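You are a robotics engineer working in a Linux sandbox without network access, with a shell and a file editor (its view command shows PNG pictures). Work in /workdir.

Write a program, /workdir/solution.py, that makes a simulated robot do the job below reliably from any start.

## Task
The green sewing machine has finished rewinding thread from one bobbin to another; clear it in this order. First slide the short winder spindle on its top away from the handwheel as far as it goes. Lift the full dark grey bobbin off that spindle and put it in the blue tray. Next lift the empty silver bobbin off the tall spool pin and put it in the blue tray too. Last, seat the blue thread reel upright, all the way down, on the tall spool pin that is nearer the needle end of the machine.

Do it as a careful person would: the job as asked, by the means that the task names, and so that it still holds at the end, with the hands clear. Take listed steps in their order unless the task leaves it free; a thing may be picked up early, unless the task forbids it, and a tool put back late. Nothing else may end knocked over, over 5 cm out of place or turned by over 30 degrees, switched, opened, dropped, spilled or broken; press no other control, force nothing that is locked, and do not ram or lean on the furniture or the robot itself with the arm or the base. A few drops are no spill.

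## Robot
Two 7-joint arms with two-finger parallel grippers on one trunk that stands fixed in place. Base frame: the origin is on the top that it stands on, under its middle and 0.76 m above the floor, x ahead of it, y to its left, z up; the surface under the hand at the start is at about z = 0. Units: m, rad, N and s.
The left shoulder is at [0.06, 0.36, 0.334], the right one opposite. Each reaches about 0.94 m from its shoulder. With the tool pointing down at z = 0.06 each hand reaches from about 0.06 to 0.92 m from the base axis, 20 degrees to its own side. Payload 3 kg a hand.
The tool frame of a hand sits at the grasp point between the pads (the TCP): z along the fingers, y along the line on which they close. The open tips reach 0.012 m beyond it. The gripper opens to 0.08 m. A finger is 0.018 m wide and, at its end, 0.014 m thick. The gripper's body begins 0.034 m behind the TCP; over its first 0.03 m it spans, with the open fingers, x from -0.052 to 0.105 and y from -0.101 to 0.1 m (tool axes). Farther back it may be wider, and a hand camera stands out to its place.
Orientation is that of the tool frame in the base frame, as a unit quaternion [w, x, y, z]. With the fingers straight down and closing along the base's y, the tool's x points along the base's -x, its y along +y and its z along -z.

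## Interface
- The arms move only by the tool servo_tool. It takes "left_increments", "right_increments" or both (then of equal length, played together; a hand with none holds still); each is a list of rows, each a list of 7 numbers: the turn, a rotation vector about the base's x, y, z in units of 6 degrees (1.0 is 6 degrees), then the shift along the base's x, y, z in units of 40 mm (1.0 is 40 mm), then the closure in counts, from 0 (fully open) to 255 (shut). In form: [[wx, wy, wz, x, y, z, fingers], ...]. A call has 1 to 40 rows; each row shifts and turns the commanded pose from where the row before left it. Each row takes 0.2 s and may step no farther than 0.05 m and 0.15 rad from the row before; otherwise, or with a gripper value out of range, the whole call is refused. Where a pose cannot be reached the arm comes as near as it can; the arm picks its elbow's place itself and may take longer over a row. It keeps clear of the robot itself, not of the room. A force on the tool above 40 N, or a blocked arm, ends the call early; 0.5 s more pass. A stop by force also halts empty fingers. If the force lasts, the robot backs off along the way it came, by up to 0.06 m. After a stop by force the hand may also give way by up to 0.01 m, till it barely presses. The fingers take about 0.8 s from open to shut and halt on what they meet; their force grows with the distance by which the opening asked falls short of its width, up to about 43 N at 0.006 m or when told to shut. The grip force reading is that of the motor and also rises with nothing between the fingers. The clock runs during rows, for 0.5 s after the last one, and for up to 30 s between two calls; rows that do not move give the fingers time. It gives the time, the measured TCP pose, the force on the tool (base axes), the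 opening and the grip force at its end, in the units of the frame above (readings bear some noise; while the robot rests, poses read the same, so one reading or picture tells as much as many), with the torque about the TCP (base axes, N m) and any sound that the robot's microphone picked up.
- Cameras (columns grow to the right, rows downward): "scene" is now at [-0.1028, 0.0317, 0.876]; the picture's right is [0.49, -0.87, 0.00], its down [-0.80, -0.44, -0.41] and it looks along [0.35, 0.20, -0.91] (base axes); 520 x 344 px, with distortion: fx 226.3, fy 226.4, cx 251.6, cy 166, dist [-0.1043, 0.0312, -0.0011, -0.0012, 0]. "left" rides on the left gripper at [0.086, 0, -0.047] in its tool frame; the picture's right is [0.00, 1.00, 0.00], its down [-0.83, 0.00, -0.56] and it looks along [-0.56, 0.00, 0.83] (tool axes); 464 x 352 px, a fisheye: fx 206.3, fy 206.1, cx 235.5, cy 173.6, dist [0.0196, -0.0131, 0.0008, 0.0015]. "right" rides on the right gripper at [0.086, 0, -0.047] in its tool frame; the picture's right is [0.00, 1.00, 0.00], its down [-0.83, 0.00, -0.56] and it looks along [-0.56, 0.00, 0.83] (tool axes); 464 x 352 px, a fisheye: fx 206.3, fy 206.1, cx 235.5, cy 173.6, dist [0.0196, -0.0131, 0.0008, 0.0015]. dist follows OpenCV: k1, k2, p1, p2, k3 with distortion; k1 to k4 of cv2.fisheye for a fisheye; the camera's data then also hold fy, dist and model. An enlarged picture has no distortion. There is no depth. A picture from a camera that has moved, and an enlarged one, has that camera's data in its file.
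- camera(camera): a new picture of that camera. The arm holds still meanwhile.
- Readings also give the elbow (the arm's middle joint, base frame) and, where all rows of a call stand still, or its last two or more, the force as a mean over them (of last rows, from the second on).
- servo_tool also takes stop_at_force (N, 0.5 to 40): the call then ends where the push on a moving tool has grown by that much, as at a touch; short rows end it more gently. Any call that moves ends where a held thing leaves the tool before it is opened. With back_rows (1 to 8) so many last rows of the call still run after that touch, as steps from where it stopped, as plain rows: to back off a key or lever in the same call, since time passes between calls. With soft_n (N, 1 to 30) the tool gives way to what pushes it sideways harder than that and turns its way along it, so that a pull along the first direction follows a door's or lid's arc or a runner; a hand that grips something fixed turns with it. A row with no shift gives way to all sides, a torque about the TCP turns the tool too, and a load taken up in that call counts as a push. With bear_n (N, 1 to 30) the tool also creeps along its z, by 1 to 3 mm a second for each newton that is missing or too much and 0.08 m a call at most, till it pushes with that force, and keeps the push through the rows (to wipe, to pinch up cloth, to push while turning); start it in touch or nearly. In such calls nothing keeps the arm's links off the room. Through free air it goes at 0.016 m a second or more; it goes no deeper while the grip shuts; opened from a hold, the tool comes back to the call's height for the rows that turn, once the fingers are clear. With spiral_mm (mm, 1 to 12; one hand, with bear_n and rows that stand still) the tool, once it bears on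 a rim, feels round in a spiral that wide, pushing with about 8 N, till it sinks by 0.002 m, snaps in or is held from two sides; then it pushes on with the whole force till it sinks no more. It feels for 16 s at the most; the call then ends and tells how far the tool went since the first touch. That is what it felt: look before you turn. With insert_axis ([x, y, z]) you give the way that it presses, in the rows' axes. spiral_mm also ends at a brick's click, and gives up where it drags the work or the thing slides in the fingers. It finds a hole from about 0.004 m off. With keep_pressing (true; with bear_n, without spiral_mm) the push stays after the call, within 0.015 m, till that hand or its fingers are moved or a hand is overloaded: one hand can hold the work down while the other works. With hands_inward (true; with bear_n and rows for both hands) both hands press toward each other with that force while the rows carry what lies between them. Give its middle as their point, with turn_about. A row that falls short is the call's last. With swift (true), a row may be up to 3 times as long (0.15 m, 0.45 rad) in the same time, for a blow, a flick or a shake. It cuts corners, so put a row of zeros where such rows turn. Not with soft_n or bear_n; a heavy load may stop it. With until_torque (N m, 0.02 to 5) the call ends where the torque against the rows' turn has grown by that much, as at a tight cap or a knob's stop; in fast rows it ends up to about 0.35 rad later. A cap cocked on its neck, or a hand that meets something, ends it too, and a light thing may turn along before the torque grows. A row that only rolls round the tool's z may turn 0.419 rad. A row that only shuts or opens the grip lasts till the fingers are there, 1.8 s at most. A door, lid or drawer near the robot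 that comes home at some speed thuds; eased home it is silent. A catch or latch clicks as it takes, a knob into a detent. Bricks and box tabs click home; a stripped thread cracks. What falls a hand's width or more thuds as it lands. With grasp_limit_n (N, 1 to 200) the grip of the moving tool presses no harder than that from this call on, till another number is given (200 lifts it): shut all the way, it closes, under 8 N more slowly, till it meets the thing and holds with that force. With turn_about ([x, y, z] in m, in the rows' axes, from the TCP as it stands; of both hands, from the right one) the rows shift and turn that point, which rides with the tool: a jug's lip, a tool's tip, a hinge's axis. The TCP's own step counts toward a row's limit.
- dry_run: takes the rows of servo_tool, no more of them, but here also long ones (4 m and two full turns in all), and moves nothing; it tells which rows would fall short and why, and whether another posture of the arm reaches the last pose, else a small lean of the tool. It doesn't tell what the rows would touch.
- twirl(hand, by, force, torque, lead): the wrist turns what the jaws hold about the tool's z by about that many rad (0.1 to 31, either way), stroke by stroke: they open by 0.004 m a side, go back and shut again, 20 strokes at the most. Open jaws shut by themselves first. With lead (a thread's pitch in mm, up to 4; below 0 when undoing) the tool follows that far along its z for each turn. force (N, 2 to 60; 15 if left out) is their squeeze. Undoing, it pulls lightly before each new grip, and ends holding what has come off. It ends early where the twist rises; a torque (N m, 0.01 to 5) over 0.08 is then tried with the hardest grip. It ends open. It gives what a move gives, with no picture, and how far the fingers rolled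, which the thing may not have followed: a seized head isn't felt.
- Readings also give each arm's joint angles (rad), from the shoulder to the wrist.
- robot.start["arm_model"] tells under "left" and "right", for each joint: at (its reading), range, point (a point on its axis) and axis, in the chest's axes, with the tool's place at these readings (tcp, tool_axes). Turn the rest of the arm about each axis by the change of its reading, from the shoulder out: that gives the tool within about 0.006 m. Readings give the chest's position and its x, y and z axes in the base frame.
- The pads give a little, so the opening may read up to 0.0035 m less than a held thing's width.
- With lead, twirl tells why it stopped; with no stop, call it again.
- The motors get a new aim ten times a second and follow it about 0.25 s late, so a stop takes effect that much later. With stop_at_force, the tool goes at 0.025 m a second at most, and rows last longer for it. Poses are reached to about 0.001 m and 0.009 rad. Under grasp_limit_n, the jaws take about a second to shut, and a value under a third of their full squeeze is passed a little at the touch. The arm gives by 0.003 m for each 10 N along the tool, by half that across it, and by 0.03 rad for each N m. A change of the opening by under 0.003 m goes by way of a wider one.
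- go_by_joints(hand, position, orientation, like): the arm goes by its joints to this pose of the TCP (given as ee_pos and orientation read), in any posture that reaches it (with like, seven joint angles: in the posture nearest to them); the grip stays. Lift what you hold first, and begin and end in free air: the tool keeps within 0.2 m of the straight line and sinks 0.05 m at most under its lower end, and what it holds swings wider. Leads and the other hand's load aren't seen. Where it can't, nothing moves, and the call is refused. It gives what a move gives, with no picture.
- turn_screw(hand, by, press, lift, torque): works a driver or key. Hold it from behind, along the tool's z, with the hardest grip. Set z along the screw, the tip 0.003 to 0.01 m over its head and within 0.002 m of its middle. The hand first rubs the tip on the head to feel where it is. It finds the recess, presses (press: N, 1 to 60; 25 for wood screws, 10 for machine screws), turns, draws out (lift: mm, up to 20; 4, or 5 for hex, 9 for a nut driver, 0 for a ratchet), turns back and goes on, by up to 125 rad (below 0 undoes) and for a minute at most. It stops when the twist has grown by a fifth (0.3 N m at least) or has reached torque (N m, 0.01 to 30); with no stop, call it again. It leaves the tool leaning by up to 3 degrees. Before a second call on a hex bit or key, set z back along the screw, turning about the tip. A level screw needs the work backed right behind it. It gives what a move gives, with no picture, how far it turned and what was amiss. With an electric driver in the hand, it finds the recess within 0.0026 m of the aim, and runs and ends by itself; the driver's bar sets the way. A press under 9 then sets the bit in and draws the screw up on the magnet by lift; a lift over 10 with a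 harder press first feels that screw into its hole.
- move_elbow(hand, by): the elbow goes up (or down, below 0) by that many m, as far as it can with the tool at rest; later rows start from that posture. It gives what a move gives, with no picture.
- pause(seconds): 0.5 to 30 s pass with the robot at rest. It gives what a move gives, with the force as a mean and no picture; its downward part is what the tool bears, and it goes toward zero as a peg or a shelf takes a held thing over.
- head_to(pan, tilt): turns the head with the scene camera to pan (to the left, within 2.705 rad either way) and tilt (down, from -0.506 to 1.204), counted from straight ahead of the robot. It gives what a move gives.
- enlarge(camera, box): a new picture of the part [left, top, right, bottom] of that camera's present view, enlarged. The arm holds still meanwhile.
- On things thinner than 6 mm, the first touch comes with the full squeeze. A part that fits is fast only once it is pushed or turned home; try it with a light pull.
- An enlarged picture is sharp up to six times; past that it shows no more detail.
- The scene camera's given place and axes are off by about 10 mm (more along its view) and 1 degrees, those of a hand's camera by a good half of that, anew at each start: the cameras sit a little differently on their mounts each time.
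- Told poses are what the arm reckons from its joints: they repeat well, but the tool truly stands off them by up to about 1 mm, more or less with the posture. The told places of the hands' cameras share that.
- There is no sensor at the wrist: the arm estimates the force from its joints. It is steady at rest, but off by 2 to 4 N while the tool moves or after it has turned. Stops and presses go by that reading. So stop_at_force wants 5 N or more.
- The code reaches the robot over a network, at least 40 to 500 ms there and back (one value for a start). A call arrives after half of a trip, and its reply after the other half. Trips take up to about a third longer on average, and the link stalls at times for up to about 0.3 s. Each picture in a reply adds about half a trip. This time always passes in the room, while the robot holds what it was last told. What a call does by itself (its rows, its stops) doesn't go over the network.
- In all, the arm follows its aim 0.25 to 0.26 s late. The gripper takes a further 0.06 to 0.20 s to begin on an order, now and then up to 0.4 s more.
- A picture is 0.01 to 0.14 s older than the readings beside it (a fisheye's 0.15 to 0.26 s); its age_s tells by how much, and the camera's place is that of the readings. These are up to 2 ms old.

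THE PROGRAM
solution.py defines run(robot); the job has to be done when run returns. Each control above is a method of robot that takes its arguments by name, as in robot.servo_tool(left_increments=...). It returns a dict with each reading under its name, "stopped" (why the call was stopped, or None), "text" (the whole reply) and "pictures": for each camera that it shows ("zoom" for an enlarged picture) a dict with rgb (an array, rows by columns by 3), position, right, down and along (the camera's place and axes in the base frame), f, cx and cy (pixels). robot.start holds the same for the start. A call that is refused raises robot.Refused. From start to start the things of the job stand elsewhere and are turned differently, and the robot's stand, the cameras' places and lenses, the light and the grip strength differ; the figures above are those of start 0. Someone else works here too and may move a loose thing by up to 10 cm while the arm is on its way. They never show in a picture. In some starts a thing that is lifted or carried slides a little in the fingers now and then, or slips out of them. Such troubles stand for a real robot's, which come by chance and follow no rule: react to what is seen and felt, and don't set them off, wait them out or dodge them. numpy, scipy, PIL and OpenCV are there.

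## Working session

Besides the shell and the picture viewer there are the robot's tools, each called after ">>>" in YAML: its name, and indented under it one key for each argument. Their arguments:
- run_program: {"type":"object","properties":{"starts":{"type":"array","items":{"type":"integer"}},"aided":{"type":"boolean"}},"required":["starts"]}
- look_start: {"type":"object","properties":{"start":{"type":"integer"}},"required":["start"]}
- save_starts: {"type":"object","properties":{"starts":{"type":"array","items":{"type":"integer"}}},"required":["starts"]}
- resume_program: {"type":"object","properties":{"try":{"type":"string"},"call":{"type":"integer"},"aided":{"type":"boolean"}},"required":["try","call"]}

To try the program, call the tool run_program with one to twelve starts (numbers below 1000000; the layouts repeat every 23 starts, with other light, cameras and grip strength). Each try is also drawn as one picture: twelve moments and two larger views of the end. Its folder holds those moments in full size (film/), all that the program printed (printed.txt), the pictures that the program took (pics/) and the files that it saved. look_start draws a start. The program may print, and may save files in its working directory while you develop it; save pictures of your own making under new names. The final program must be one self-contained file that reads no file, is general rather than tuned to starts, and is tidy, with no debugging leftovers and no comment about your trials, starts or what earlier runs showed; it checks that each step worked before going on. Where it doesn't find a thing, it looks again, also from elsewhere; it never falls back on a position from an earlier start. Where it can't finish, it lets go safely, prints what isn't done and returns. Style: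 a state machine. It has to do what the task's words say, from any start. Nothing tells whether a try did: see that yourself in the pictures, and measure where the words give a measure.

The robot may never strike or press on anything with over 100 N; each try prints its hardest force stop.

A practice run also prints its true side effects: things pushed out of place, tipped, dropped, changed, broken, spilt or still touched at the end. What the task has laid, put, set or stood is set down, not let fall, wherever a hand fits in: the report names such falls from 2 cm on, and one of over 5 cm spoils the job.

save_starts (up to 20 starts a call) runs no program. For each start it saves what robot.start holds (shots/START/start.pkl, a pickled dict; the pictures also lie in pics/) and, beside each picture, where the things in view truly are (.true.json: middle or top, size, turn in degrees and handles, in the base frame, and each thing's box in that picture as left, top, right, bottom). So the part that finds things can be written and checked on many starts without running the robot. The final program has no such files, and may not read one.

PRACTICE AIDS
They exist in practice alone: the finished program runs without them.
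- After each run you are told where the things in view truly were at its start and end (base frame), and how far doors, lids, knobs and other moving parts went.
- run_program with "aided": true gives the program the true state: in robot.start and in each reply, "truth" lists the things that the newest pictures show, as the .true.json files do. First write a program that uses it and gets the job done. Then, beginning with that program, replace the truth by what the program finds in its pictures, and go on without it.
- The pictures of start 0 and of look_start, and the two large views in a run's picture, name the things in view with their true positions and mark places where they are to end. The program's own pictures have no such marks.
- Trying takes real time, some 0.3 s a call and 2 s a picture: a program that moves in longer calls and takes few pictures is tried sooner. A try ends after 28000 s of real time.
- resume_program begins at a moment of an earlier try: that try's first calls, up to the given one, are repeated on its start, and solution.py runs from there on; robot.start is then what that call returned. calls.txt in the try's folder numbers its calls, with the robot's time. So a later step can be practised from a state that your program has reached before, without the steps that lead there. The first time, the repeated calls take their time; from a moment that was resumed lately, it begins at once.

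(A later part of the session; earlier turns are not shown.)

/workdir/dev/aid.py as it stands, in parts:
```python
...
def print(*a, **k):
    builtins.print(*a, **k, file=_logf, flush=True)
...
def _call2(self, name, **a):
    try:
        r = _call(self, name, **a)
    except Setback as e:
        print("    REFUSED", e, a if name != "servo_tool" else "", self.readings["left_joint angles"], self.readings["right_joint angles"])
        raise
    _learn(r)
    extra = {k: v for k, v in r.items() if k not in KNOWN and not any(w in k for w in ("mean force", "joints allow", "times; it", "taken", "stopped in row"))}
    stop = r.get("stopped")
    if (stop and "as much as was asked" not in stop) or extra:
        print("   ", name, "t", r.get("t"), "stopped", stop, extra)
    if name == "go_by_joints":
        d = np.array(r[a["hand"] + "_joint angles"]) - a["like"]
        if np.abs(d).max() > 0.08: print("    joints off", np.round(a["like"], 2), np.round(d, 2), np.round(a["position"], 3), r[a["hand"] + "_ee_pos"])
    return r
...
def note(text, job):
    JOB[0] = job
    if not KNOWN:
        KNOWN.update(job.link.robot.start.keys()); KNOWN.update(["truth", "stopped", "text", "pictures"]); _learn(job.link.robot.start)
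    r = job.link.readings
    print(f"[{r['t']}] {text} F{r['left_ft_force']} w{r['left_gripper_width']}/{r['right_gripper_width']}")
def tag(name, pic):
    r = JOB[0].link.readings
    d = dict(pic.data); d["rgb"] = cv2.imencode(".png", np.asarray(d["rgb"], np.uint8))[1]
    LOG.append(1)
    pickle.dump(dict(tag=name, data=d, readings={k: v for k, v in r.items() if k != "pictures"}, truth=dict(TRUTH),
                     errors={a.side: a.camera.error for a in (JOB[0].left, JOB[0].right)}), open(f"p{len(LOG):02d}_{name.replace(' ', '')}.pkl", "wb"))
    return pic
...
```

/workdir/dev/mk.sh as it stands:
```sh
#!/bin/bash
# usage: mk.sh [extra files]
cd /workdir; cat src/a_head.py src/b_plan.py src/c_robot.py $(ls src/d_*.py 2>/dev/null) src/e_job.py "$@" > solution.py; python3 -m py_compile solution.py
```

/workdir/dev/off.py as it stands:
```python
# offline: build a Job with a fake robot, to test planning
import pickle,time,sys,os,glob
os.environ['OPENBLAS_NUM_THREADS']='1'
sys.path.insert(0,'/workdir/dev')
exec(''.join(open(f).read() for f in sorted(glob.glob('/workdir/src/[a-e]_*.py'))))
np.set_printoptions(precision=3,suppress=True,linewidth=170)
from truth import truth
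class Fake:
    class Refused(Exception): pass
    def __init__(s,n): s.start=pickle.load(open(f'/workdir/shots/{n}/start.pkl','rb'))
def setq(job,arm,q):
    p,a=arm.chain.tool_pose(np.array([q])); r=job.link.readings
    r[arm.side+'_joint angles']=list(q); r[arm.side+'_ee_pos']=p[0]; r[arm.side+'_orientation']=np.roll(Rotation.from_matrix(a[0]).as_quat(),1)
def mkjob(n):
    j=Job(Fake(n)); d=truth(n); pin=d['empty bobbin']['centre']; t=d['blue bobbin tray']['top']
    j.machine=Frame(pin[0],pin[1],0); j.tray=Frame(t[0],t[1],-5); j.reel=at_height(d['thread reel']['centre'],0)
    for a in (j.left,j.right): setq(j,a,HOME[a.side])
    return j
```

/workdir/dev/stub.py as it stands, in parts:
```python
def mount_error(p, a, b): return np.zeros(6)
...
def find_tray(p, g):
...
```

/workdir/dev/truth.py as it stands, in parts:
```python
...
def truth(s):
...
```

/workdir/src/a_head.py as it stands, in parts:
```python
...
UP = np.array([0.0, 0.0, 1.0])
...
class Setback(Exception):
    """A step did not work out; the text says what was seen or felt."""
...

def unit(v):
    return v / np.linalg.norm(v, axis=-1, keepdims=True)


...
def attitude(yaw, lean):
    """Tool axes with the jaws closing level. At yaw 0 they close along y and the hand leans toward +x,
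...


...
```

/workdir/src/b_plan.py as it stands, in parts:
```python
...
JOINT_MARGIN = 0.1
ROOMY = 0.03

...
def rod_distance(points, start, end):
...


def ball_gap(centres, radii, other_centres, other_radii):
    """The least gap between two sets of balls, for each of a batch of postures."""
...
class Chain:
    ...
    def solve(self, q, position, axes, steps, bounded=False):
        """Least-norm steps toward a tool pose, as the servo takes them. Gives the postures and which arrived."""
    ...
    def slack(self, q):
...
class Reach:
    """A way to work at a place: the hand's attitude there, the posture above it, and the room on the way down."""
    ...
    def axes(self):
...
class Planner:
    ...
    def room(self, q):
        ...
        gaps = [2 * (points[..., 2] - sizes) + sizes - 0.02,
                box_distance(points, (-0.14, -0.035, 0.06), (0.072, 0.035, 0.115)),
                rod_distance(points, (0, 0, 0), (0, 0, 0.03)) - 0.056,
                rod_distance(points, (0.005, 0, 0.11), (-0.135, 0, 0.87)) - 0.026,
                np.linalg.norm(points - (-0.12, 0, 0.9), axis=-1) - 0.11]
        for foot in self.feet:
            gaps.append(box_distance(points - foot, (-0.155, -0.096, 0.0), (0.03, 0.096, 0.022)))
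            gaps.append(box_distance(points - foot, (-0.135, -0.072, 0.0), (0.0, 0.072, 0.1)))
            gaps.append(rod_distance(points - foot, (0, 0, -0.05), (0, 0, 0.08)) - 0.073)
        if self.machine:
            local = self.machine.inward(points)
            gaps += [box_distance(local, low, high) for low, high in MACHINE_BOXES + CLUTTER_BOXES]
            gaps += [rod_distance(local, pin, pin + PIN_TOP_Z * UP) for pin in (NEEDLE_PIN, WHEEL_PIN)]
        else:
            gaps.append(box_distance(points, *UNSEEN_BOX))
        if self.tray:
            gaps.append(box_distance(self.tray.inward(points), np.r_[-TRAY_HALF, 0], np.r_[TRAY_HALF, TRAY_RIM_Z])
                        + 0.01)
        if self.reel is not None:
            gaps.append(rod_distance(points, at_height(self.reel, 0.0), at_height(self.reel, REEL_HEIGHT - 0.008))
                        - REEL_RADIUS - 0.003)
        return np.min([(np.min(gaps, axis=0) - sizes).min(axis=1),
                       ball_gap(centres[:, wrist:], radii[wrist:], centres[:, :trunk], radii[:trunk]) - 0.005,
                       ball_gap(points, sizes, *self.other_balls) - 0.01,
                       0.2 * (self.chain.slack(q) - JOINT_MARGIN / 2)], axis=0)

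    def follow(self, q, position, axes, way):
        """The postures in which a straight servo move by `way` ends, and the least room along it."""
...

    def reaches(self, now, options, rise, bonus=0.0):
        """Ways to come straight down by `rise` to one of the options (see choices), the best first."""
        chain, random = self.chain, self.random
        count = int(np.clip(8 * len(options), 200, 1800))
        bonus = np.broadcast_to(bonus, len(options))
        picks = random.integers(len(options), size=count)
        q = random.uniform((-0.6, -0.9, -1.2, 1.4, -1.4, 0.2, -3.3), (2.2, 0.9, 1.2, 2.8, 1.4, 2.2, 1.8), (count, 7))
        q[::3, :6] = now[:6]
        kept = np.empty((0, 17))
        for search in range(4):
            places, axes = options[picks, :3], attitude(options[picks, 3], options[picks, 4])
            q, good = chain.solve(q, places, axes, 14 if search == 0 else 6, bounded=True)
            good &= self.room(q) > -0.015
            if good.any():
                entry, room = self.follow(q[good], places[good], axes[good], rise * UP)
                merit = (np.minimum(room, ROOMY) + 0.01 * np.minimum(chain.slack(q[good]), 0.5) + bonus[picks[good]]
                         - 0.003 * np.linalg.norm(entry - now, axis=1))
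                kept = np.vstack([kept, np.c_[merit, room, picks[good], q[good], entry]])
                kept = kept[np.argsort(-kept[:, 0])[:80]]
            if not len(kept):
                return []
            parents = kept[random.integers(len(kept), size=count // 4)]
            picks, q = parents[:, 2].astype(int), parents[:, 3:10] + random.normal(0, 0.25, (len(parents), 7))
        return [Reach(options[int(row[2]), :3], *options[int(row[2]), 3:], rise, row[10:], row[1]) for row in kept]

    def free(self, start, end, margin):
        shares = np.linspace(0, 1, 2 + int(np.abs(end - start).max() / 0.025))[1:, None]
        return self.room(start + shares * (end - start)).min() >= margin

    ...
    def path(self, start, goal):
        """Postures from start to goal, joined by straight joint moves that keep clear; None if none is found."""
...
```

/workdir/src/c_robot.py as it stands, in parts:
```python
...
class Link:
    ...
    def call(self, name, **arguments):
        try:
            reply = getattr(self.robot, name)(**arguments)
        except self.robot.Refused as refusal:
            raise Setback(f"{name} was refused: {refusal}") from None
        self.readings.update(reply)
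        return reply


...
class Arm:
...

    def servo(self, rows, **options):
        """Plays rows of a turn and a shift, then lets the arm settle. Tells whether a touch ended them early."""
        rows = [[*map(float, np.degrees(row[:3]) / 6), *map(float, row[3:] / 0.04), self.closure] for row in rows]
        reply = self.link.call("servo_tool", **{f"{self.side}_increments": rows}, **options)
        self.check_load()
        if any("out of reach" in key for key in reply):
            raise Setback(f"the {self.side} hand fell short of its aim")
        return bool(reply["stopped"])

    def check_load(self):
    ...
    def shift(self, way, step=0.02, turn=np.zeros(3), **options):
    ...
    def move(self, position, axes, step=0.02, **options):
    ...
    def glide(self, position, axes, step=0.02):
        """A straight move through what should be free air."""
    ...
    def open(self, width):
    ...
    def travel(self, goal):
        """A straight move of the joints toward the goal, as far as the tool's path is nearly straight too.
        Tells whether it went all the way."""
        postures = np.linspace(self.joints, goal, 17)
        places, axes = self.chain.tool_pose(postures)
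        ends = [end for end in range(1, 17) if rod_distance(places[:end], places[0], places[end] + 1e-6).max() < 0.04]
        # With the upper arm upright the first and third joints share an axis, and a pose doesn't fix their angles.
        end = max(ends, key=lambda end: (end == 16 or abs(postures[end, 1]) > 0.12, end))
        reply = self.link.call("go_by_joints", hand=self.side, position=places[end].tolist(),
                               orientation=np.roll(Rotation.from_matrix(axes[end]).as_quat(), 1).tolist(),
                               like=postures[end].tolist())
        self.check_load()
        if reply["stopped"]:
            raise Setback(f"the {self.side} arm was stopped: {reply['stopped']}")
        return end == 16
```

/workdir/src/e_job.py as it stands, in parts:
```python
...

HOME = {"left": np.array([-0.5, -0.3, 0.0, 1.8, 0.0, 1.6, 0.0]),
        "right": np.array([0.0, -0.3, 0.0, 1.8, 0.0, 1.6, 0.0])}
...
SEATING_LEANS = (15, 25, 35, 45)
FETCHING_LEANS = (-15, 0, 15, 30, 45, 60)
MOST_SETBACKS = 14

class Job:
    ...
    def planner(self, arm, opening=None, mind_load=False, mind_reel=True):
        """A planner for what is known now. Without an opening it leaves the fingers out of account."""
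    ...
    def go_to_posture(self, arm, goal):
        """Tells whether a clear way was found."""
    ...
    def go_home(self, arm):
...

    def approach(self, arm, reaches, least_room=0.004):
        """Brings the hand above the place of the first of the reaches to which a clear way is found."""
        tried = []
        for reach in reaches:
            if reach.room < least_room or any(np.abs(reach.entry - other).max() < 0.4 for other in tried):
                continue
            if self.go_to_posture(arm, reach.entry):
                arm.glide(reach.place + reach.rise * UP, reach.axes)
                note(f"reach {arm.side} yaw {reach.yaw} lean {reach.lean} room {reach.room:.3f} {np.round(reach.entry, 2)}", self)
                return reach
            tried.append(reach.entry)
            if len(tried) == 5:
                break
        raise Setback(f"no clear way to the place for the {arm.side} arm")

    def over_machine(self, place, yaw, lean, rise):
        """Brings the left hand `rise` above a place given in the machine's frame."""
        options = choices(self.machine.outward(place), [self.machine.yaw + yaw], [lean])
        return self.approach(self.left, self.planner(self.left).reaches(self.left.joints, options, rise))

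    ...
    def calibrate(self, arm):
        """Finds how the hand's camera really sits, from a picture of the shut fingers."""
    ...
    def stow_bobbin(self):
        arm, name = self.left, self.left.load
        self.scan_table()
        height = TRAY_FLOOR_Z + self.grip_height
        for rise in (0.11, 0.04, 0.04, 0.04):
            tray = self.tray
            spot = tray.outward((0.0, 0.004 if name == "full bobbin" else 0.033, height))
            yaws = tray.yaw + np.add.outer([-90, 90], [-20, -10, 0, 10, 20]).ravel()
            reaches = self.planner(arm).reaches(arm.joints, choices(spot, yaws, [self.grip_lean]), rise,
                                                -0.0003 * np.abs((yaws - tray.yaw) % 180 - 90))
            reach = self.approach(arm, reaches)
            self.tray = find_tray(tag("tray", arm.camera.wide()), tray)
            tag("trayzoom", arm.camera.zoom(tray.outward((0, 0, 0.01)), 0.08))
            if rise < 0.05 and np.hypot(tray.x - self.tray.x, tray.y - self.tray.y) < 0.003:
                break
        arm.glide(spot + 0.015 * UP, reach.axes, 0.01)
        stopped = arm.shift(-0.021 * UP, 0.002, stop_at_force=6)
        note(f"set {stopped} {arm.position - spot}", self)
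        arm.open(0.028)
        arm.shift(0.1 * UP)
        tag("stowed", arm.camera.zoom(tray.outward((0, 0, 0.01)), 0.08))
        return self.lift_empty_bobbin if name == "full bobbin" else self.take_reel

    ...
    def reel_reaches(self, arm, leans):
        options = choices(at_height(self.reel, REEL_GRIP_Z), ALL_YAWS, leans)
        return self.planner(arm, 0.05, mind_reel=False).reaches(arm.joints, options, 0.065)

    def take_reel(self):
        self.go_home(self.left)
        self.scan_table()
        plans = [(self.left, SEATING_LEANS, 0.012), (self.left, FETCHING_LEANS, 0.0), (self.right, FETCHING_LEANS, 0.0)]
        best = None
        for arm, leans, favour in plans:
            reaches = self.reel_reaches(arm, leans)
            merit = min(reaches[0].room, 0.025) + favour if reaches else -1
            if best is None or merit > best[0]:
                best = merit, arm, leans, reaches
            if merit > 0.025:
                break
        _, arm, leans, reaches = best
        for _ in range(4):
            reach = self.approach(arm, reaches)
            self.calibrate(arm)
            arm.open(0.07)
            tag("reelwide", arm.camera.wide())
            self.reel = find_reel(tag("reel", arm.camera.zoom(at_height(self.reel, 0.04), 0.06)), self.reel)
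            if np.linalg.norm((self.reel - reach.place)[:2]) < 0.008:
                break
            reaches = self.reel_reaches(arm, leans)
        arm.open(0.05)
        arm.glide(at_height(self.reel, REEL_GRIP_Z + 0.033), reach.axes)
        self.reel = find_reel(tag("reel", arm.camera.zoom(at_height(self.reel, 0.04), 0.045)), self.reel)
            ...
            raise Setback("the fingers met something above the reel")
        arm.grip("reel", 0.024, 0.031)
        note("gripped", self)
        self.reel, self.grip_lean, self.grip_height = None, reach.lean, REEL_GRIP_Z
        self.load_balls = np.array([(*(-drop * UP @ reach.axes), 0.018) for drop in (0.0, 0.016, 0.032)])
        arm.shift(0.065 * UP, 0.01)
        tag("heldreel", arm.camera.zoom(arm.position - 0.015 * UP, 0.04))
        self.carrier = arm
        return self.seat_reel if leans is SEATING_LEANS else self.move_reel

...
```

```bash
cd /workdir && python3 - <<'E'
s=open('src/b_plan.py').read()
s=s.replace("gaps.append(rod_distance(points - foot, (0, 0, -0.05), (0, 0, 0.08)) - 0.073)","gaps.append(rod_distance(points - foot, (0, 0, -0.05), (0, 0, 0.17)) - 0.093)")
s=s.replace("ball_gap(points, sizes, *self.other_balls) - 0.01,","ball_gap(points, sizes, *self.other_balls) - 0.018,")
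open('src/b_plan.py','w').write(s)
s=open('src/e_job.py').read()
s=s.replace('"left": np.array([-0.5, -0.3, 0.0, 1.8, 0.0, 1.6, 0.0])','"left": np.array([-1.45, 0.25, 1.2, 1.45, -0.25, 1.5, 0.0])')
open('src/e_job.py','w').write(s)
E
cd dev; cat > t7.py <<'E'
from off import *
for n in range(int(sys.argv[1]),23,2):
    j=mkjob(n); out=f'{n} {j.reel[:2]} '
    if n==0: print(j.left.position,j.left.axes[:,2])
    for arm,leans in ((j.left,SEATING_LEANS),(j.left,FETCHING_LEANS),(j.right,FETCHING_LEANS)):
        t=time.time();R=j.reel_reaches(arm,leans); t1=time.time()
        p=j.planner(arm,.05).path(arm.joints,R[0].entry) if R and R[0].room>.008 else 0
        out+=f'| {R[0].yaw:4.0f} {R[0].lean:3.0f} room {R[0].room*1000:3.0f} path {len(p) if p else p} {t1-t:.0f}+{time.time()-t1:.0f}s ' if R else '| none'
    print(out,R[0].entry.round(1) if R else '',flush=True)
E
export OPENBLAS_NUM_THREADS=1; (python3 t7.py 0 > o0 &  python3 t7.py 1 > o1; wait); cat o0 o1
```

```text
[0.615 0.608 0.526] [ 0.09   0.043 -0.995]
0 [-0.037  0.205] | -120  45 room  30 path None 3+7s | -120  45 room  30 path None 5+7s |   50 -15 room  31 path 4 6+9s  [-0.1 -1.1  1.9  2.1  1.2  0.8  0.2]
2 [0.243 0.238] | -120  45 room -18 path 0 3+0s | -130  60 room  -6 path 0 4+0s | -140  60 room  10 path 3 4+3s  [ 0.9  0.5  0.4  2.1 -2.2  0.8 -0.6]
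4 [0.356 0.073] | -140  45 room  14 path 2 3+1s | -120  60 room  30 path 2 4+1s | -100  60 room  21 path 2 4+2s  [0.5 0.3 0.4 2.4 2.5 0.7 0.2]
6 [0.191 0.078] | -120  25 room  37 path 2 3+1s | -140  30 room  31 path 2 5+1s |   70   0 room  34 path 2 4+1s  [ 0.7  0.2  0.5  2.5 -0.2  0.4  0.2]
8 [0.086 0.093] |    0  35 room  18 path 3 3+2s |  -10  45 room  14 path 3 4+2s |   40  45 room  35 path 2 4+1s  [0.9 0.5 0.5 2.1 0.2 1.2 0.5]
10 [0.251 0.105] | -120  45 room   3 path 0 2+0s | -130  60 room   6 path 0 4+0s | -180  60 room  23 path 4 4+5s  [ 1.   0.4  0.5  2.3 -1.6  1.2 -0.5]
12 [0.112 0.205] |  -80  45 room  17 path 2 4+1s |  -50  60 room  30 path 3 7+2s |  110 -15 room  30 path 3 6+2s  [ 0.7  0.5  0.7  2.3 -0.6  0.3 -0.1]
14 [0.207 0.231] | -110  45 room  -1 path 0 5+0s | -120  60 room  12 path 3 4+2s |   10   0 room  16 path 3 5+3s  [ 1.1  0.5  0.2  2.  -0.2  0.7  1.3]
16 [0.038 0.176] |  -50  45 room   8 path 2 2+1s |  -20  60 room  18 path 2 4+1s |   60   0 room  30 path 4 5+12s  [-0.2 -1.1  1.8  2.2  1.3  1.2 -0.2]
18 [0.066 0.202] |  -80  45 room  16 path 2 3+1s |  -30  60 room  26 path 2 4+1s |  -40  45 room  30 path 3 5+2s  [0.9 0.5 0.6 2.3 1.4 0.4 0.8]
20 [0.151 0.25 ] |  -70  45 room   5 path 0 3+0s |  -90  60 room  19 path 3 5+2s |  -80  60 room  18 path 3 5+4s  [1.3 0.5 0.1 2.1 2.6 0.6 0.3]
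22 [0.137 0.172] |  -60  45 room  21 path 2 3+1s |  -90  45 room  26 path 2 4+1s |  100   0 room  40 path 3 6+2s  [ 0.8  0.4  0.6  2.3 -0.4  0.6 -0. ]
1 [0.312 0.087] |  -60  45 room  13 path 2 3+1s |  -90  60 room  25 path 2 6+1s |  -90  60 room  25 path 2 4+1s  [0.5 0.3 0.5 2.5 2.3 0.7 0.2]
3 [0.017 0.162] |  -70  35 room  13 path 3 3+2s | -180  60 room  18 path None 4+9s |   50  15 room  26 path 2 5+2s  [ 0.4  0.9  1.2  2.1 -0.8  1.   1.3]
5 [0.252 0.097] | -120  45 room   2 path 0 3+0s | -130  60 room   6 path 0 5+0s | -180  60 room  20 path 4 4+3s  [ 0.9  0.4  0.5  2.4 -1.6  1.2 -0.5]
7 [0.203 0.194] | -100  45 room  28 path 2 3+1s | -100  45 room  28 path 2 5+1s |   60   0 room  29 path 2 5+1s  [ 0.9  0.4  0.4  2.1 -0.3  0.6  0.5]
9 [0.044 0.129] |  -70  25 room   5 path 0 2+0s |   10  60 room   7 path 0 4+0s | -120 -15 room  30 path 2 4+1s  [ 0.3  1.2  1.4  2.2 -1.1  1.3 -1.9]
11 [0.039 0.188] | -140  45 room  18 path None 2+8s | -160  60 room  19 path None 3+8s |   50   0 room  25 path None 4+9s  [-0.3 -1.2  1.8  2.1  1.3  1.2 -0. ]
13 [0.108 0.072] |    0  45 room  23 path 2 6+1s |    0  45 room  23 path 2 9+2s |   60  45 room  26 path 2 8+1s  [0.9 0.5 0.5 2.1 0.  1.4 0.4]
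15 [0.16  0.197] |  -90  45 room  28 path 3 3+2s |  -90  60 room  28 path 2 5+2s |  110   0 room  30 path 2 6+2s  [ 0.8  0.5  0.6  2.1 -0.4  0.6 -0.2]
17 [0.061 0.221] | -130  45 room   8 path None 3+10s |  -50  60 room  15 path 2 5+1s |  -60  60 room  20 path 2 5+3s  [1.  0.5 0.5 2.2 2.3 0.6 0.2]
19 [0.28  0.107] |  -60  45 room  28 path 2 4+1s |  -70  60 room  30 path 2 6+1s |  -70  60 room  30 path 1 6+0s  [0.5 0.4 0.4 2.4 1.9 0.7 0.4]
21 [0.064 0.063] |   70  35 room   9 path 2 3+2s |   40  45 room   0 path 0 5+0s |   70  45 room  13 path 2 5+1s  [ 1.   0.5  0.5  2.1 -0.   1.4  0.3]
```

```bash
cd /workdir && python3 - <<'E'
s=open('src/b_plan.py').read()
a=s.index("    def reaches("); b=s.index("    def free(")
s=s[:a]+'''    def reaches(self, now, options, rise, bonus=0.0, yaw_play=0.0):
        """Ways to come straight down by `rise` to one of the options (see choices), the best first.
        Random postures are tried, and the best of them varied."""
        chain, random = self.chain, self.random
        count = int(np.clip(8 * len(options), 200, 1800))
        tried = np.c_[options, np.broadcast_to(bonus, len(options))][random.integers(len(options), size=count)]
        q = random.uniform((-0.6, -0.7, -1.0, 1.4, -2.4, 0.2, -3.3), (2.0, 0.9, 1.2, 2.8, 2.4, 2.2, 1.8), (count, 7))
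        q[::3, :6] = now[:6]
        kept = np.empty((0, 22))
        for search in range(5):
            places, axes = tried[:, :3], attitude(tried[:, 3], tried[:, 4])
            q, good = chain.solve(q, places, axes, 14 if search == 0 else 6, bounded=True)
            good &= (self.room(q) > -0.015) & (q[:, 1] > -1.0) & (np.abs(q[:, 2]) < 1.6)
            if good.any():
                entry, room = self.follow(q[good], places[good], axes[good], rise * UP)
                merit = (np.minimum(room, ROOMY) + 0.01 * np.minimum(chain.slack(q[good]), 0.5) + tried[good, 5]
                         - 0.003 * np.linalg.norm(entry - now, axis=1))
                kept = np.vstack([kept, np.c_[merit, room, tried[good], q[good], entry]])
                kept = kept[np.argsort(-kept[:, 0])]
                _, firsts = np.unique(np.round(kept[:, 8:15] / 0.3), axis=0, return_index=True)
                kept = kept[np.sort(firsts)[:60]]
            if not len(kept):
                return []
            parents = kept[(len(kept) * random.random(count // 5) ** 2).astype(int)]
            tried, q = parents[:, 2:8], parents[:, 8:15] + random.normal(0, 0.25, (len(parents), 7))
            tried[:, 3] += random.normal(0, yaw_play, len(parents))
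        return [Reach(row[2:5], row[5], row[6], rise, row[15:], row[1]) for row in kept]

'''+s[b:]
s=s.replace("ROOMY = 0.03","ROOMY = 0.025")
open('src/b_plan.py','w').write(s)
s=open('src/e_job.py').read()
s=s.replace('"left": np.array([-1.45, 0.25, 1.2, 1.45, -0.25, 1.5, 0.0])','"left": np.array([-1.4, 0.2, 1.0, 1.45, -0.2, 1.3, 0.0])')
s=s.replace("return self.planner(arm, 0.05, mind_reel=False).reaches(arm.joints, options, 0.065)","return self.planner(arm, 0.046, mind_reel=False).reaches(arm.joints, options, 0.065, yaw_play=5)")
s=s.replace("FETCHING_LEANS = (-15, 0, 15, 30, 45, 60)","FETCHING_LEANS = (-15, 0, 15, 30, 45, 60, 70)")
open('src/e_job.py','w').write(s)
E
cd dev; export OPENBLAS_NUM_THREADS=1; (python3 t7.py 0 > o0 &  python3 t7.py 1 > o1; wait); cat o0 o1
```

```text
[0.62  0.681 0.546] [ 0.243  0.14  -0.96 ]
0 [-0.037  0.205] | -122  45 room  25 path None 4+10s | -121  45 room  25 path None 4+10s |  -67  30 room  25 path 4 5+11s  [ 1.4  0.5  0.1  2.2 -1.6 -0.2 -2. ]
2 [0.243 0.238] | -120  45 room -18 path 0 2+0s | -138  70 room   3 path 0 4+0s |   19 -15 room  15 path 3 6+4s  [ 1.1  0.5  0.2  2.  -0.6  0.5  1.4]
4 [0.356 0.073] | -139  45 room  15 path 2 3+1s | -109  60 room  26 path 2 4+1s | -105  60 room  24 path 2 6+2s  [0.6 0.3 0.3 2.5 2.6 0.7 0.1]
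6 [0.191 0.078] | -110  25 room  25 path 3 4+2s | -116  30 room  25 path 2 6+2s |   52  15 room  26 path 3 6+2s  [ 0.7  0.3  0.5  2.4 -0.1  0.8  0.4]
8 [0.086 0.093] |   -8  45 room  18 path 3 3+3s |   -8  45 room  17 path 3 5+2s |   49  45 room  26 path 2 6+1s  [0.9 0.5 0.5 2.  0.1 1.3 0.5]
10 [0.251 0.105] | -123  45 room   6 path 0 3+0s | -136  60 room   9 path 2 5+2s | -182  60 room  23 path 3 6+3s  [ 1.   0.4  0.5  2.3 -1.5  1.2 -0.5]
12 [0.112 0.205] |  -71  45 room  23 path 3 3+2s |  -64  60 room  26 path 3 6+2s |  115 -15 room  26 path 3 5+2s  [ 0.8  0.5  0.6  2.3 -0.4  0.3 -0.3]
14 [0.207 0.231] | -108  45 room  -3 path 0 2+0s | -119  60 room  13 path 3 6+2s |   22   0 room  13 path 3 6+3s  [ 1.1  0.5  0.3  2.  -0.2  0.7  1.1]
16 [0.038 0.176] |  -65  45 room  12 path 3 3+2s | -169  60 room  19 path None 5+10s |  -34  30 room  25 path 4 6+2s  [1.3 0.3 0.3 2.3 1.1 0.4 1.2]
18 [0.066 0.202] |  -86  45 room  19 path 2 3+1s |  -39  60 room  22 path 2 4+1s |  132 -15 room  25 path 2 5+2s  [ 0.5  0.7  1.   2.2 -0.8  0.4 -0.3]
20 [0.151 0.25 ] |  -66  45 room   6 path 0 3+0s |  -83  60 room  23 path 3 5+3s |  -83  60 room  23 path 3 5+3s  [1.3 0.5 0.1 2.1 2.7 0.6 0.2]
22 [0.137 0.172] |  -89  45 room  25 path 3 3+2s |  -89  45 room  25 path 2 5+1s |   98   0 room  39 path 2 5+1s  [ 0.8  0.4  0.6  2.3 -0.4  0.6 -0. ]
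1 [0.312 0.087] |  -63  45 room  14 path 2 4+1s |  -86  60 room  25 path 2 5+1s |  -86  60 room  25 path 2 5+2s  [0.6 0.3 0.3 2.5 2.2 0.7 0.3]
3 [0.017 0.162] | -137  35 room  11 path None 3+9s | -181  60 room  19 path None 5+11s |   49  15 room  25 path 2 5+2s  [ 0.5  0.9  1.2  2.1 -0.8  1.   1.3]
5 [0.252 0.097] | -123  45 room   5 path 0 3+0s | -179  60 room  17 path 2 5+2s |  177  60 room  23 path 3 5+3s  [ 0.9  0.4  0.5  2.3 -1.5  1.3 -0.5]
7 [0.203 0.194] |  -98  45 room  26 path 2 3+2s |  -99  45 room  27 path 2 6+1s |   63   0 room  25 path 2 7+1s  [ 0.9  0.5  0.5  2.1 -0.3  0.6  0.5]
9 [0.044 0.129] |   29  15 room  18 path 2 3+2s | -150 -15 room  20 path 1 5+0s |   14  60 room  25 path 2 5+1s  [0.8 0.6 0.5 2.1 0.7 1.2 0.6]
11 [0.039 0.188] |  -66  45 room  19 path 2 3+1s | -160  60 room  19 path None 5+10s |  -41  30 room  25 path 2 6+2s  [1.4 0.3 0.2 2.3 1.2 0.3 1.2]
13 [0.108 0.072] |    1  45 room  24 path 2 3+1s |    1  45 room  24 path 2 5+1s |   58  45 room  25 path 2 4+1s  [0.9 0.5 0.5 2.1 0.  1.4 0.4]
15 [0.16  0.197] |  -86  45 room  26 path 3 3+2s |  -86  60 room  25 path 3 5+2s |   94   0 room  25 path 2 5+1s  [ 0.9  0.5  0.5  2.1 -0.4  0.6  0. ]
17 [0.061 0.221] |  -73  45 room   3 path 0 3+0s |  -66  60 room  23 path 2 5+1s |  -66  60 room  23 path 3 5+3s  [1.1 0.4 0.4 2.3 2.4 0.6 0.2]
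19 [0.28  0.107] |  -58  45 room  26 path 2 3+1s |  -57  45 room  25 path 2 6+1s |   85 -15 room  28 path 1 6+0s  [ 0.5  0.3  0.5  2.5 -0.3  0.1 -0.2]
21 [0.064 0.063] |   62  35 room   5 path 0 3+0s |   53  45 room   6 path 0 5+0s |   68  45 room  13 path 2 5+1s  [ 1.   0.5  0.5  2.1 -0.   1.4  0.3]
```

```bash
cd /workdir && python3 - <<'E'
s=open('src/c_robot.py').read()
s=s.replace('''            raise Setback(f"{name} was refused: {refusal}") from None''','''            raise Refusal(f"{name} was refused: {refusal}") from None''')
s=s.replace('''    def servo(self, rows, **options):
        """Plays rows of a turn and a shift, then lets the arm settle. Tells whether a touch ended them early."""
        rows = [[*map(float, np.degrees(row[:3]) / 6), *map(float, row[3:] / 0.04), self.closure] for row in rows]
        reply = self.link.call("servo_tool", **{f"{self.side}_increments": rows}, **options)
''','''    def increments(self, rows):
        return {f"{self.side}_increments": [[*map(float, np.degrees(row[:3]) / 6), *map(float, row[3:] / 0.04),
                                             self.closure] for row in rows]}

    def can_shift(self, way):
        reply = self.link.call("dry_run", **self.increments([np.r_[0, 0, 0, way / 8]] * 8))
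        return "fall short" not in reply["text"]

    def servo(self, rows, **options):
        """Plays rows of a turn and a shift. Tells whether a touch ended them early."""
        reply = self.link.call("servo_tool", **self.increments(rows), **options)
''')
a=s.index('        reply = self.link.call("go_by_joints"')
s=s[:a]+'''        try:
            reply = self.link.call("go_by_joints", hand=self.side, position=places[end].tolist(),
                                   orientation=np.roll(Rotation.from_matrix(axes[end]).as_quat(), 1).tolist(),
                                   like=postures[end].tolist())
        except Refusal:
            end = max(1, min(end, int(16 * 0.35 / np.abs(goal - self.joints).max())))
            self.glide(places[end], axes[end])
        else:
            self.check_load()
            if reply["stopped"]:
                raise Setback(f"the {self.side} arm was stopped: {reply['stopped']}")
        return end == 16
'''
s=s.replace('''        Tells whether it went all the way."""''','''        Where that is refused, the servo covers a short piece of the way. Tells whether the goal was reached."""''')
open('src/c_robot.py','w').write(s)
s=open('src/a_head.py').read()
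s=s.replace('''def unit(v):''','''class Refusal(Setback):
    """The robot refused a call and did not move."""


def unit(v):''')
open('src/a_head.py','w').write(s)
s=open('src/e_job.py').read()
s=s.replace('[-1.4, 0.2, 1.0, 1.45, -0.2, 1.3, 0.0]','[-1.45, 0.2, 1.15, 1.6, -0.2, 1.6, 0.0]')
a=s.index("    def approach("); b=s.index("    def over_machine(")
s=s[:a]+'''    def approach(self, arm, reaches, tries=4):
        """Brings the hand above the place of the first of the reaches that proves workable; gives it, or None."""
        tried = []
        for reach in reaches:
            if len(tried) == tries:
                break
            if reach.room < LEAST_ROOM or any(np.abs(reach.entry - other).max() < 0.5 for other in tried):
                continue
            tried.append(reach.entry)
            if self.go_to_posture(arm, reach.entry):
                arm.glide(reach.place + reach.rise * UP, reach.axes)
                note(f"reach {arm.side} yaw {reach.yaw:.0f} lean {reach.lean} room {reach.room:.3f} {np.round(reach.entry, 2)}", self)
                if arm.can_shift(-reach.rise * UP):
                    return reach
                note("would fall short", self)
        return None

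    def must_approach(self, arm, reaches):
        reach = self.approach(arm, reaches)
        if not reach:
            raise Setback(f"no clear way to the place for the {arm.side} arm")
        return reach

'''+s[b:]
s=s.replace("MOST_SETBACKS","LEAST_ROOM = 0.003\nMOST_SETBACKS")
s=s.replace("return self.approach(self.left, self.planner","return self.must_approach(self.left, self.planner").replace("        self.approach(self.left, self.planner","        self.must_approach(self.left, self.planner").replace("reach = self.approach(arm, reaches)\n            self.tray","reach = self.must_approach(arm, reaches)\n            self.tray").replace("        reach = self.approach(arm, reaches)\n        tag(\"heldreel\"","        reach = self.must_approach(arm, reaches)\n        tag(\"heldreel\"")
a=s.index("        plans = [(self.left"); b=s.index("            self.calibrate(arm)\n            arm.open(0.07)")
s=s[:a]+'''        for least in (0.014, LEAST_ROOM):
            for arm, leans in ((self.left, SEATING_LEANS), (self.left, FETCHING_LEANS), (self.right, FETCHING_LEANS)):
                reaches = [reach for reach in self.reel_reaches(arm, leans) if reach.room >= least]
                reach = self.approach(arm, reaches, 2)
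                if reach:
                    break
                self.go_home(arm)
            if reach:
                break
        for _ in range(4):
'''+s[b:]
s=s.replace("            reaches = self.reel_reaches(arm, leans)\n        arm.open(0.05)","            reach = self.must_approach(arm, self.reel_reaches(arm, leans))\n        arm.open(0.046)")
s=s.replace("return self.seat_reel if leans is SEATING_LEANS else self.move_reel","return self.seat_reel if arm is self.left and 15 <= reach.lean <= 45 else self.move_reel")
open('src/e_job.py','w').write(s)
s=open('dev/aid.py').read()
s=s.replace('"stopped in row")','"stopped in row", "every row")').replace("> 0.08: print","> 0.2: print")
s=s.replace('''        print("    REFUSED", e, a if name != "servo_tool" else "", self.readings["left_joint angles"], self.readings["right_joint angles"])''','''        print("    REFUSED", e, np.round(a.get("like", 0), 2), self.readings[a.get("hand", "left") + "_joint angles"])''')
open('dev/aid.py','w').write(s)
E
dev/mk.sh dev/aid.py dev/stub.py
```

```text
(no output)
```

>>> run_program:
  starts: [0,2,5,7]
  aided: true

```text
start 0: the program ran to its end; ended at 77 s after 70 calls; force stops 1, the hardest at 40 N; side effects: bobbin bare is still touched; picture: runs/016_start0/film.png
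truly, at the start (base frame, m): bobbin middle [0.362, 0.179, 0.287], turned 0.0 degrees; blue bobbin tray top [0.23, 0.02, 0.003], turned 85.0 degrees; empty bobbin middle [0.39, 0.352, 0.285], turned 0.0 degrees; thread reel middle [-0.037, 0.205, 0.028], turned 20.0 degrees; green sewing machine left spool pin top [0.39, 0.352, 0.279], turned -90.0 degrees; green sewing machine carry grip middle [0.368, 0.288, 0.28], turned to -0.0 degrees (shut 0.0, open 90.0); green sewing machine handwheel middle [0.37, 0.137, 0.218], turned to -0.0 degrees (shut 0.0, open 360.0); green sewing machine tension dial middle [0.315, 0.383, 0.228], turned to 60.0 degrees (shut 0.0, open 180.0); green sewing machine stitch length slider middle [0.314, 0.229, 0.223], slid to 0.022 (shut 0.0, open 0.033)
truly, at the end (base frame, m): bobbin middle [0.231, 0.023, 0.01], turned -40.0 degrees; blue bobbin tray top [0.23, 0.02, 0.003], turned 85.0 degrees; thread reel middle [-0.037, 0.205, 0.028], turned 20.0 degrees; green sewing machine left spool pin top [0.392, 0.347, 0.279], turned -91.0 degrees; green sewing machine carry grip middle [0.369, 0.283, 0.28], turned to -0.0 degrees (shut 0.0, open 90.0); green sewing machine stitch length slider middle [0.313, 0.226, 0.223], slid to 0.022 (shut 0.0, open 0.033); green sewing machine handwheel middle [0.367, 0.133, 0.218], turned to 0.0 degrees (shut 0.0, open 360.0); green sewing machine tension dial middle [0.318, 0.38, 0.228], turned to 60.0 degrees (shut 0.0, open 180.0); green sewing machine middle [0.368, 0.331, 0.172], turned -91.0 degrees; green sewing machine run button middle [0.32, 0.38, 0.203], slid to -0.0 (shut 0.0, open 0.003); green sewing machine stitch dial middle [0.309, 0.221, 0.135], turned to 0.0 degrees (shut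 0.0, open 250.0); green sewing machine presser foot lever middle [0.436, 0.436, 0.151], turned to 69.7 degrees (shut 0.0, open 70.0); green sewing machine reverse lever middle [0.307, 0.165, 0.102], slid to -0.0 (shut 0.0, open 0.012); green sewing machine presser foot middle [0.364, 0.439, 0.111], slid to 0.007 (shut 0.0, open 0.007); green sewing machine power switch middle [0.334, 0.132, 0.032], slid to -0.0 (shut 0.0, open 0.008); green sewing machine bobbin cover middle [0.327, 0.438, 0.074], slid to 0.0 (shut 0.0, open 0.027)
truly, parts that move: green sewing machine carry grip turns from 0 (shut) to 90 (open) degrees: -0 at the start, -0 to -0 on the way, -0 at the end; green sewing machine handwheel turns from 0 (shut) to 360 (open) degrees: -0 at the start, -0 to -0 on the way, 0 at the end; green sewing machine tension dial turns from 0 (shut) to 180 (open) degrees: 60 at the start, 60 to 60 on the way, 60 at the end; green sewing machine stitch length slider slides from 0 (shut) to 33 (open) mm: 22 at the start, 22 to 22 on the way, 22 at the end; green sewing machine presser foot lever turns from 0 (shut) to 70 (open) degrees: 70 at the start, 69.7 to 70 on the way, 69.7 at the end; green sewing machine run button slides from 0 (shut) to 3 (open) mm: -0 at the start, -0 to -0 on the way, -0 at the end; green sewing machine presser foot slides from 0 (shut) to 7 (open) mm: 7 at the start, 7 to 7 on the way, 7 at the end; green sewing machine stitch dial turns from 0 (shut) to 250 (open) degrees: 0 at the start, 0 to 0 on the way, 0 at the end

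start 2: the program crashed; ended at 114 s after 98 calls; force stops 0; side effects: none; picture: runs/016_start2/film.png
truly, at the start (base frame, m): bobbin middle [0.362, 0.129, 0.287], turned 0.0 degrees; blue bobbin tray top [0.23, -0.03, 0.003], turned 85.0 degrees; empty bobbin middle [0.39, 0.302, 0.285], turned 0.0 degrees; thread reel middle [0.243, 0.238, 0.028], turned -73.0 degrees; green sewing machine left spool pin top [0.39, 0.302, 0.279], turned -90.0 degrees; green sewing machine carry grip middle [0.368, 0.238, 0.28], turned to -0.0 degrees (shut 0.0, open 90.0); green sewing machine tension dial middle [0.315, 0.333, 0.228], turned to 60.0 degrees (shut 0.0, open 180.0); green sewing machine handwheel middle [0.37, 0.087, 0.218], turned to -0.0 degrees (shut 0.0, open 360.0); green sewing machine stitch length slider middle [0.314, 0.179, 0.223], slid to 0.022 (shut 0.0, open 0.033); green sewing machine presser foot lever middle [0.433, 0.392, 0.151], turned to 70.0 degrees (shut 0.0, open 70.0); green sewing machine middle [0.367, 0.286, 0.172], turned -90.0 degrees; green sewing machine presser foot middle [0.36, 0.394, 0.111], slid to 0.007 (shut 0.0, open 0.007)
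truly, at the end (base frame, m): green sewing machine bobbin winder middle [0.362, 0.14, 0.278], slid to 0.0 (shut 0.0, open 0.011); bobbin middle [0.231, -0.027, 0.01], turned -5.0 degrees; blue bobbin tray top [0.23, -0.03, 0.003], turned 85.0 degrees; empty bobbin middle [0.234, 0.003, 0.01], turned -95.0 degrees; thread reel middle [0.243, 0.238, 0.028], turned -73.0 degrees; green sewing machine left spool pin top [0.39, 0.302, 0.279], turned -90.0 degrees; lid middle [0.565, 0.59, 0.069], turned -90.0 degrees; green sewing machine presser foot lever middle [0.433, 0.392, 0.151], turned to 69.9 degrees (shut 0.0, open 70.0); thread cone middle [0.485, 0.62, 0.048], turned 0.0 degrees; button jar middle [0.565, 0.59, 0.037], turned -90.0 degrees; green sewing machine tension dial middle [0.315, 0.333, 0.228], turned to 60.0 degrees (shut 0.0, open 180.0); green sewing machine carry grip middle [0.368, 0.238, 0.28], turned to -0.0 degrees (shut 0.0, open 90.0); thread reel middle [0.545, 0.71, 0.028], turned 0.0 degrees
truly, parts that move: green sewing machine carry grip turns from 0 (shut) to 90 (open) degrees: -0 at the start, -0 to -0 on the way, -0 at the end; green sewing machine tension dial turns from 0 (shut) to 180 (open) degrees: 60 at the start, 60 to 60 on the way, 60 at the end; green sewing machine handwheel turns from 0 (shut) to 360 (open) degrees: -0 at the start, -0 to -0 on the way, 0 at the end; green sewing machine stitch length slider slides from 0 (shut) to 33 (open) mm: 22 at the start, 22 to 22 on the way, 22 at the end; green sewing machine presser foot lever turns from 0 (shut) to 70 (open) degrees: 70 at the start, 69.9 to 70 on the way, 69.9 at the end; green sewing machine presser foot slides from 0 (shut) to 7 (open) mm: 7 at the start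, 7 to 7 on the way, 7 at the end; green sewing machine run button slides from 0 (shut) to 3 (open) mm: -0 at the start, -0 to -0 on the way, -0 at the end; green sewing machine stitch dial turns from 0 (shut) to 250 (open) degrees: 0 at the start, 0 to 0 on the way, 0 at the end
Traceback (most recent call last):
  File "solution.py", line 838, in run
    Job(robot).run()
    ~~~~~~~~~~~~~~^^
  File "solution.py", line 579, in run
    state = state()
  File "solution.py", line 771, in take_reel
    if np.linalg.norm((self.reel - reach.place)[:2]) < 0.008:
                                   ^^^^^^^^^^^
AttributeError: 'NoneType' object has no attribute 'place'

start 5: the program crashed; ended at 108 s after 98 calls; force stops 0; side effects: none; picture: runs/016_start5/film.png
truly, at the start (base frame, m): bobbin middle [0.362, 0.129, 0.287], turned 0.0 degrees; blue bobbin tray top [0.23, -0.03, 0.003], turned 85.0 degrees; empty bobbin middle [0.39, 0.302, 0.285], turned 0.0 degrees; thread reel middle [0.252, 0.097, 0.028], turned -129.0 degrees; green sewing machine left spool pin top [0.39, 0.302, 0.279], turned -90.0 degrees; green sewing machine handwheel middle [0.37, 0.087, 0.218], turned to -0.0 degrees (shut 0.0, open 360.0); green sewing machine carry grip middle [0.368, 0.238, 0.28], turned to -0.0 degrees (shut 0.0, open 90.0); green sewing machine stitch length slider middle [0.314, 0.179, 0.223], slid to 0.022 (shut 0.0, open 0.033); green sewing machine tension dial middle [0.315, 0.333, 0.228], turned to 60.0 degrees (shut 0.0, open 180.0); green sewing machine stitch dial middle [0.31, 0.174, 0.135], turned to 0.0 degrees (shut 0.0, open 250.0); green sewing machine reverse lever middle [0.309, 0.118, 0.102], slid to -0.0 (shut 0.0,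 open 0.012); green sewing machine middle [0.367, 0.286, 0.172], turned -90.0 degrees
truly, at the end (base frame, m): green sewing machine bobbin winder middle [0.362, 0.14, 0.278], slid to 0.0 (shut 0.0, open 0.011); bobbin middle [0.23, -0.027, 0.01], turned -5.0 degrees; blue bobbin tray top [0.23, -0.03, 0.003], turned 85.0 degrees; empty bobbin middle [0.233, 0.003, 0.01], turned -138.0 degrees; thread reel middle [0.252, 0.097, 0.028], turned -129.0 degrees; green sewing machine left spool pin top [0.39, 0.302, 0.279], turned -90.0 degrees; lid middle [0.565, 0.59, 0.069], turned -90.0 degrees; green sewing machine presser foot lever middle [0.433, 0.392, 0.151], turned to 69.9 degrees (shut 0.0, open 70.0); thread cone middle [0.485, 0.62, 0.048], turned 0.0 degrees; button jar middle [0.565, 0.59, 0.037], turned -90.0 degrees; green sewing machine tension dial middle [0.315, 0.333, 0.228], turned to 60.0 degrees (shut 0.0, open 180.0); green sewing machine carry grip middle [0.368, 0.238, 0.28], turned to -0.0 degrees (shut 0.0, open 90.0); thread reel middle [0.545, 0.71, 0.028], turned 0.0 degrees
truly, parts that move: green sewing machine handwheel turns from 0 (shut) to 360 (open) degrees: -0 at the start, -0 to -0 on the way, -0 at the end; green sewing machine carry grip turns from 0 (shut) to 90 (open) degrees: -0 at the start, -0 to -0 on the way, -0 at the end; green sewing machine stitch length slider slides from 0 (shut) to 33 (open) mm: 22 at the start, 22 to 22 on the way, 22 at the end; green sewing machine tension dial turns from 0 (shut) to 180 (open) degrees: 60 at the start, 60 to 60 on the way, 60 at the end; green sewing machine stitch dial turns from 0 (shut) to 250 (open) degrees: 0 at the start, 0 to 0 on the way, 0 at the end; green sewing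 machine reverse lever slides from 0 (shut) to 12 (open) mm: -0 at the start, -0 to -0 on the way, -0 at the end; green sewing machine run button slides from 0 (shut) to 3 (open) mm: -0 at the start, -0 to -0 on the way, -0 at the end; green sewing machine presser foot slides from 0 (shut) to 7 (open) mm: 7 at the start, 7 to 7 on the way, 7 at the end
Traceback (most recent call last):
  File "solution.py", line 838, in run
    Job(robot).run()
    ~~~~~~~~~~~~~~^^
  File "solution.py", line 579, in run
    state = state()
  File "solution.py", line 771, in take_reel
    if np.linalg.norm((self.reel - reach.place)[:2]) < 0.008:
                                   ^^^^^^^^^^^
AttributeError: 'NoneType' object has no attribute 'place'

start 7: the program ran to its end; ended at 180 s after 124 calls; force stops 0; side effects: none; picture: runs/016_start7/film.png
truly, at the start (base frame, m): bobbin middle [0.362, 0.229, 0.287], turned 0.0 degrees; blue bobbin tray top [0.23, 0.07, 0.003], turned 85.0 degrees; empty bobbin middle [0.39, 0.402, 0.285], turned 0.0 degrees; thread reel middle [0.203, 0.194, 0.028], turned -51.0 degrees; green sewing machine left spool pin top [0.39, 0.402, 0.279], turned -90.0 degrees; green sewing machine handwheel middle [0.37, 0.187, 0.218], turned to -0.0 degrees (shut 0.0, open 360.0); green sewing machine carry grip middle [0.368, 0.338, 0.28], turned to -0.0 degrees (shut 0.0, open 90.0); green sewing machine tension dial middle [0.315, 0.433, 0.228], turned to 60.0 degrees (shut 0.0, open 180.0); green sewing machine stitch length slider middle [0.314, 0.279, 0.223], slid to 0.022 (shut 0.0, open 0.033)
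truly, at the end (base frame, m): bobbin middle [0.23, 0.075, 0.01], turned -6.0 degrees; blue bobbin tray top [0.23, 0.07, 0.003], turned 85.0 degrees; empty bobbin middle [0.232, 0.103, 0.01], turned -95.0 degrees; thread reel middle [0.391, 0.402, 0.307], turned 72.0 degrees; green sewing machine left spool pin top [0.39, 0.402, 0.279], turned -90.0 degrees; green sewing machine carry grip middle [0.368, 0.338, 0.28], turned to -0.0 degrees (shut 0.0, open 90.0); green sewing machine tension dial middle [0.315, 0.433, 0.228], turned to 60.0 degrees (shut 0.0, open 180.0); lid middle [0.565, 0.69, 0.069], turned -90.0 degrees; green sewing machine needle bar middle [0.347, 0.49, 0.131], slid to 0.0003 (shut 0.0, open 0.028); green sewing machine presser foot middle [0.36, 0.494, 0.111], slid to 0.007 (shut 0.0, open 0.007); button jar middle [0.565, 0.69, 0.037], turned -90.0 degrees; thread cone middle [0.485, 0.72, 0.048], turned 0.0 degrees; green sewing machine middle [0.367, 0.386, 0.172], turned -90.0 degrees
truly, parts that move: green sewing machine handwheel turns from 0 (shut) to 360 (open) degrees: -0 at the start, -0 to -0 on the way, 0 at the end; green sewing machine carry grip turns from 0 (shut) to 90 (open) degrees: -0 at the start, -0 to -0 on the way, -0 at the end; green sewing machine tension dial turns from 0 (shut) to 180 (open) degrees: 60 at the start, 60 to 60 on the way, 60 at the end; green sewing machine stitch length slider slides from 0 (shut) to 33 (open) mm: 22 at the start, 22 to 22 on the way, 22 at the end; green sewing machine run button slides from 0 (shut) to 3 (open) mm: -0 at the start, -0 to -0 on the way, -0 at the end; green sewing machine presser foot slides from 0 (shut) to 7 (open) mm: 7 at the start, 7 to 7 on the way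, 7 at the end; green sewing machine stitch dial turns from 0 (shut) to 250 (open) degrees: 0 at the start, 0 to 0 on the way, 0 at the end; green sewing machine reverse lever slides from 0 (shut) to 12 (open) mm: -0 at the start, -0 to -0 on the way, -0 at the end
```

```bash
cd /workdir; for r in runs/016*; do echo == $r; grep -v "^    reel" $r/log.txt | sed -n '/take_reel/,$p' | cut -c1-190 | head -50; done
```

```text
== runs/016_start0
== runs/016_start2
[92.7] take_reel F[1.4, -0.1, 0.7] w0.0283/0.08
== runs/016_start5
[87.0] take_reel F[-0.4, -0.3, -3.9] w0.0282/0.0801
== runs/016_start7
[110.7] take_reel F[-0.9, -0.7, -1.4] w0.0282/0.08
[129.8] reach left yaw -98 lean 45.0 room 0.026 [-0.55  0.34  1.61  2.82 -0.75  1.26  0.05] F[-0.6, 0.3, -2.1] w0.0282/0.08
[141.6] gripped F[0.0, 0.0, 1.7] w0.0283/0.08
[144.1] seat_reel F[0.7, 0.9, -0.1] w0.0283/0.08
[152.3] reach left yaw 0 lean 45.0 room 0.022 [-0.97 -0.27  0.81  2.07  0.01  2.03 -0.26] F[5.5, 2.3, 0.9] w0.0269/0.08
    held {'name': 'thread reel', 'centre': [0.417, 0.401, 0.38], 'size': [0.029, 0.029, 0.056], 'yaw': 72.0, 'tilt': 3, 'foot_top_z': [0.351, 0.409]} [0.4194 0.4014 0.3951]
[160.8] entered True [ 0.0006 -0.0002  0.0006] F[-0.8, -0.6, -0.2] w0.0269/0.08
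    servo_tool t 171.6 stopped None {'the left tool went since the first touch': [0.0003, 0.0004, -0.0499]}
[171.6] spiral [-0.0007  0.0002 -0.0491] t: 171.6
left_ee_pos: [0.3934, 0.4027, 0.3369]
left_orientation: [-0.401, -0.001, 0.916, -0.002]
left_ft_force: [0.3, 1.0, 0.7]
left_mean force: [0.06, -0.17, 2.39]
left_torque: [-0.15, -0.16, 0.12]
left_gripper_width: 0.0268
left_grasp_force: 33.9
left_joint angles: [-0.965, -0.148, 0.848, 2.176, -0.009, 1.881, -0.166]
left_elbow: [0.115, 0.3308, 0.6551]
right_ee_pos: [0.5195, -0.3588, 0.5669]
right_orientation: [0.021, 0.0, 1.0, -0.001]
right_ft_force: [0.5, 0.3, -1.5]
right_mean force: [0.48, -0.92, -1.76]
right_torque: [0.22, -0.11, 0.02]
right_gripper_width: 0.08
right_grasp_force: 0.0
right_joint angles: [-0.003, -0.3, 0.005, 1.799, 0.0, 1.599, 0.002]
right_elbow: [0.0461, -0.3589, 0.66]
left joints allow a turn about the tool's z of: [3.491, -3.491]
the left tool went since the first touch: [0.0003, 0.0004, -0.0499]
chest position: [0.0001, 0.0001, 0.3341]
chest axes: [[1.0, 0.0, 0.0], [0.0, 1.0, 0.0], [0.0, 0.0, 1.0]]
head pan, tilt: [0.302, 1.201] F[0.3, 1.0, 0.7] w0.0268/0.08
[173.9] seated True [-0.0005  0.     -0.0632] F[-0.8, -1.1, 1.3] w0.0268/0.08
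```

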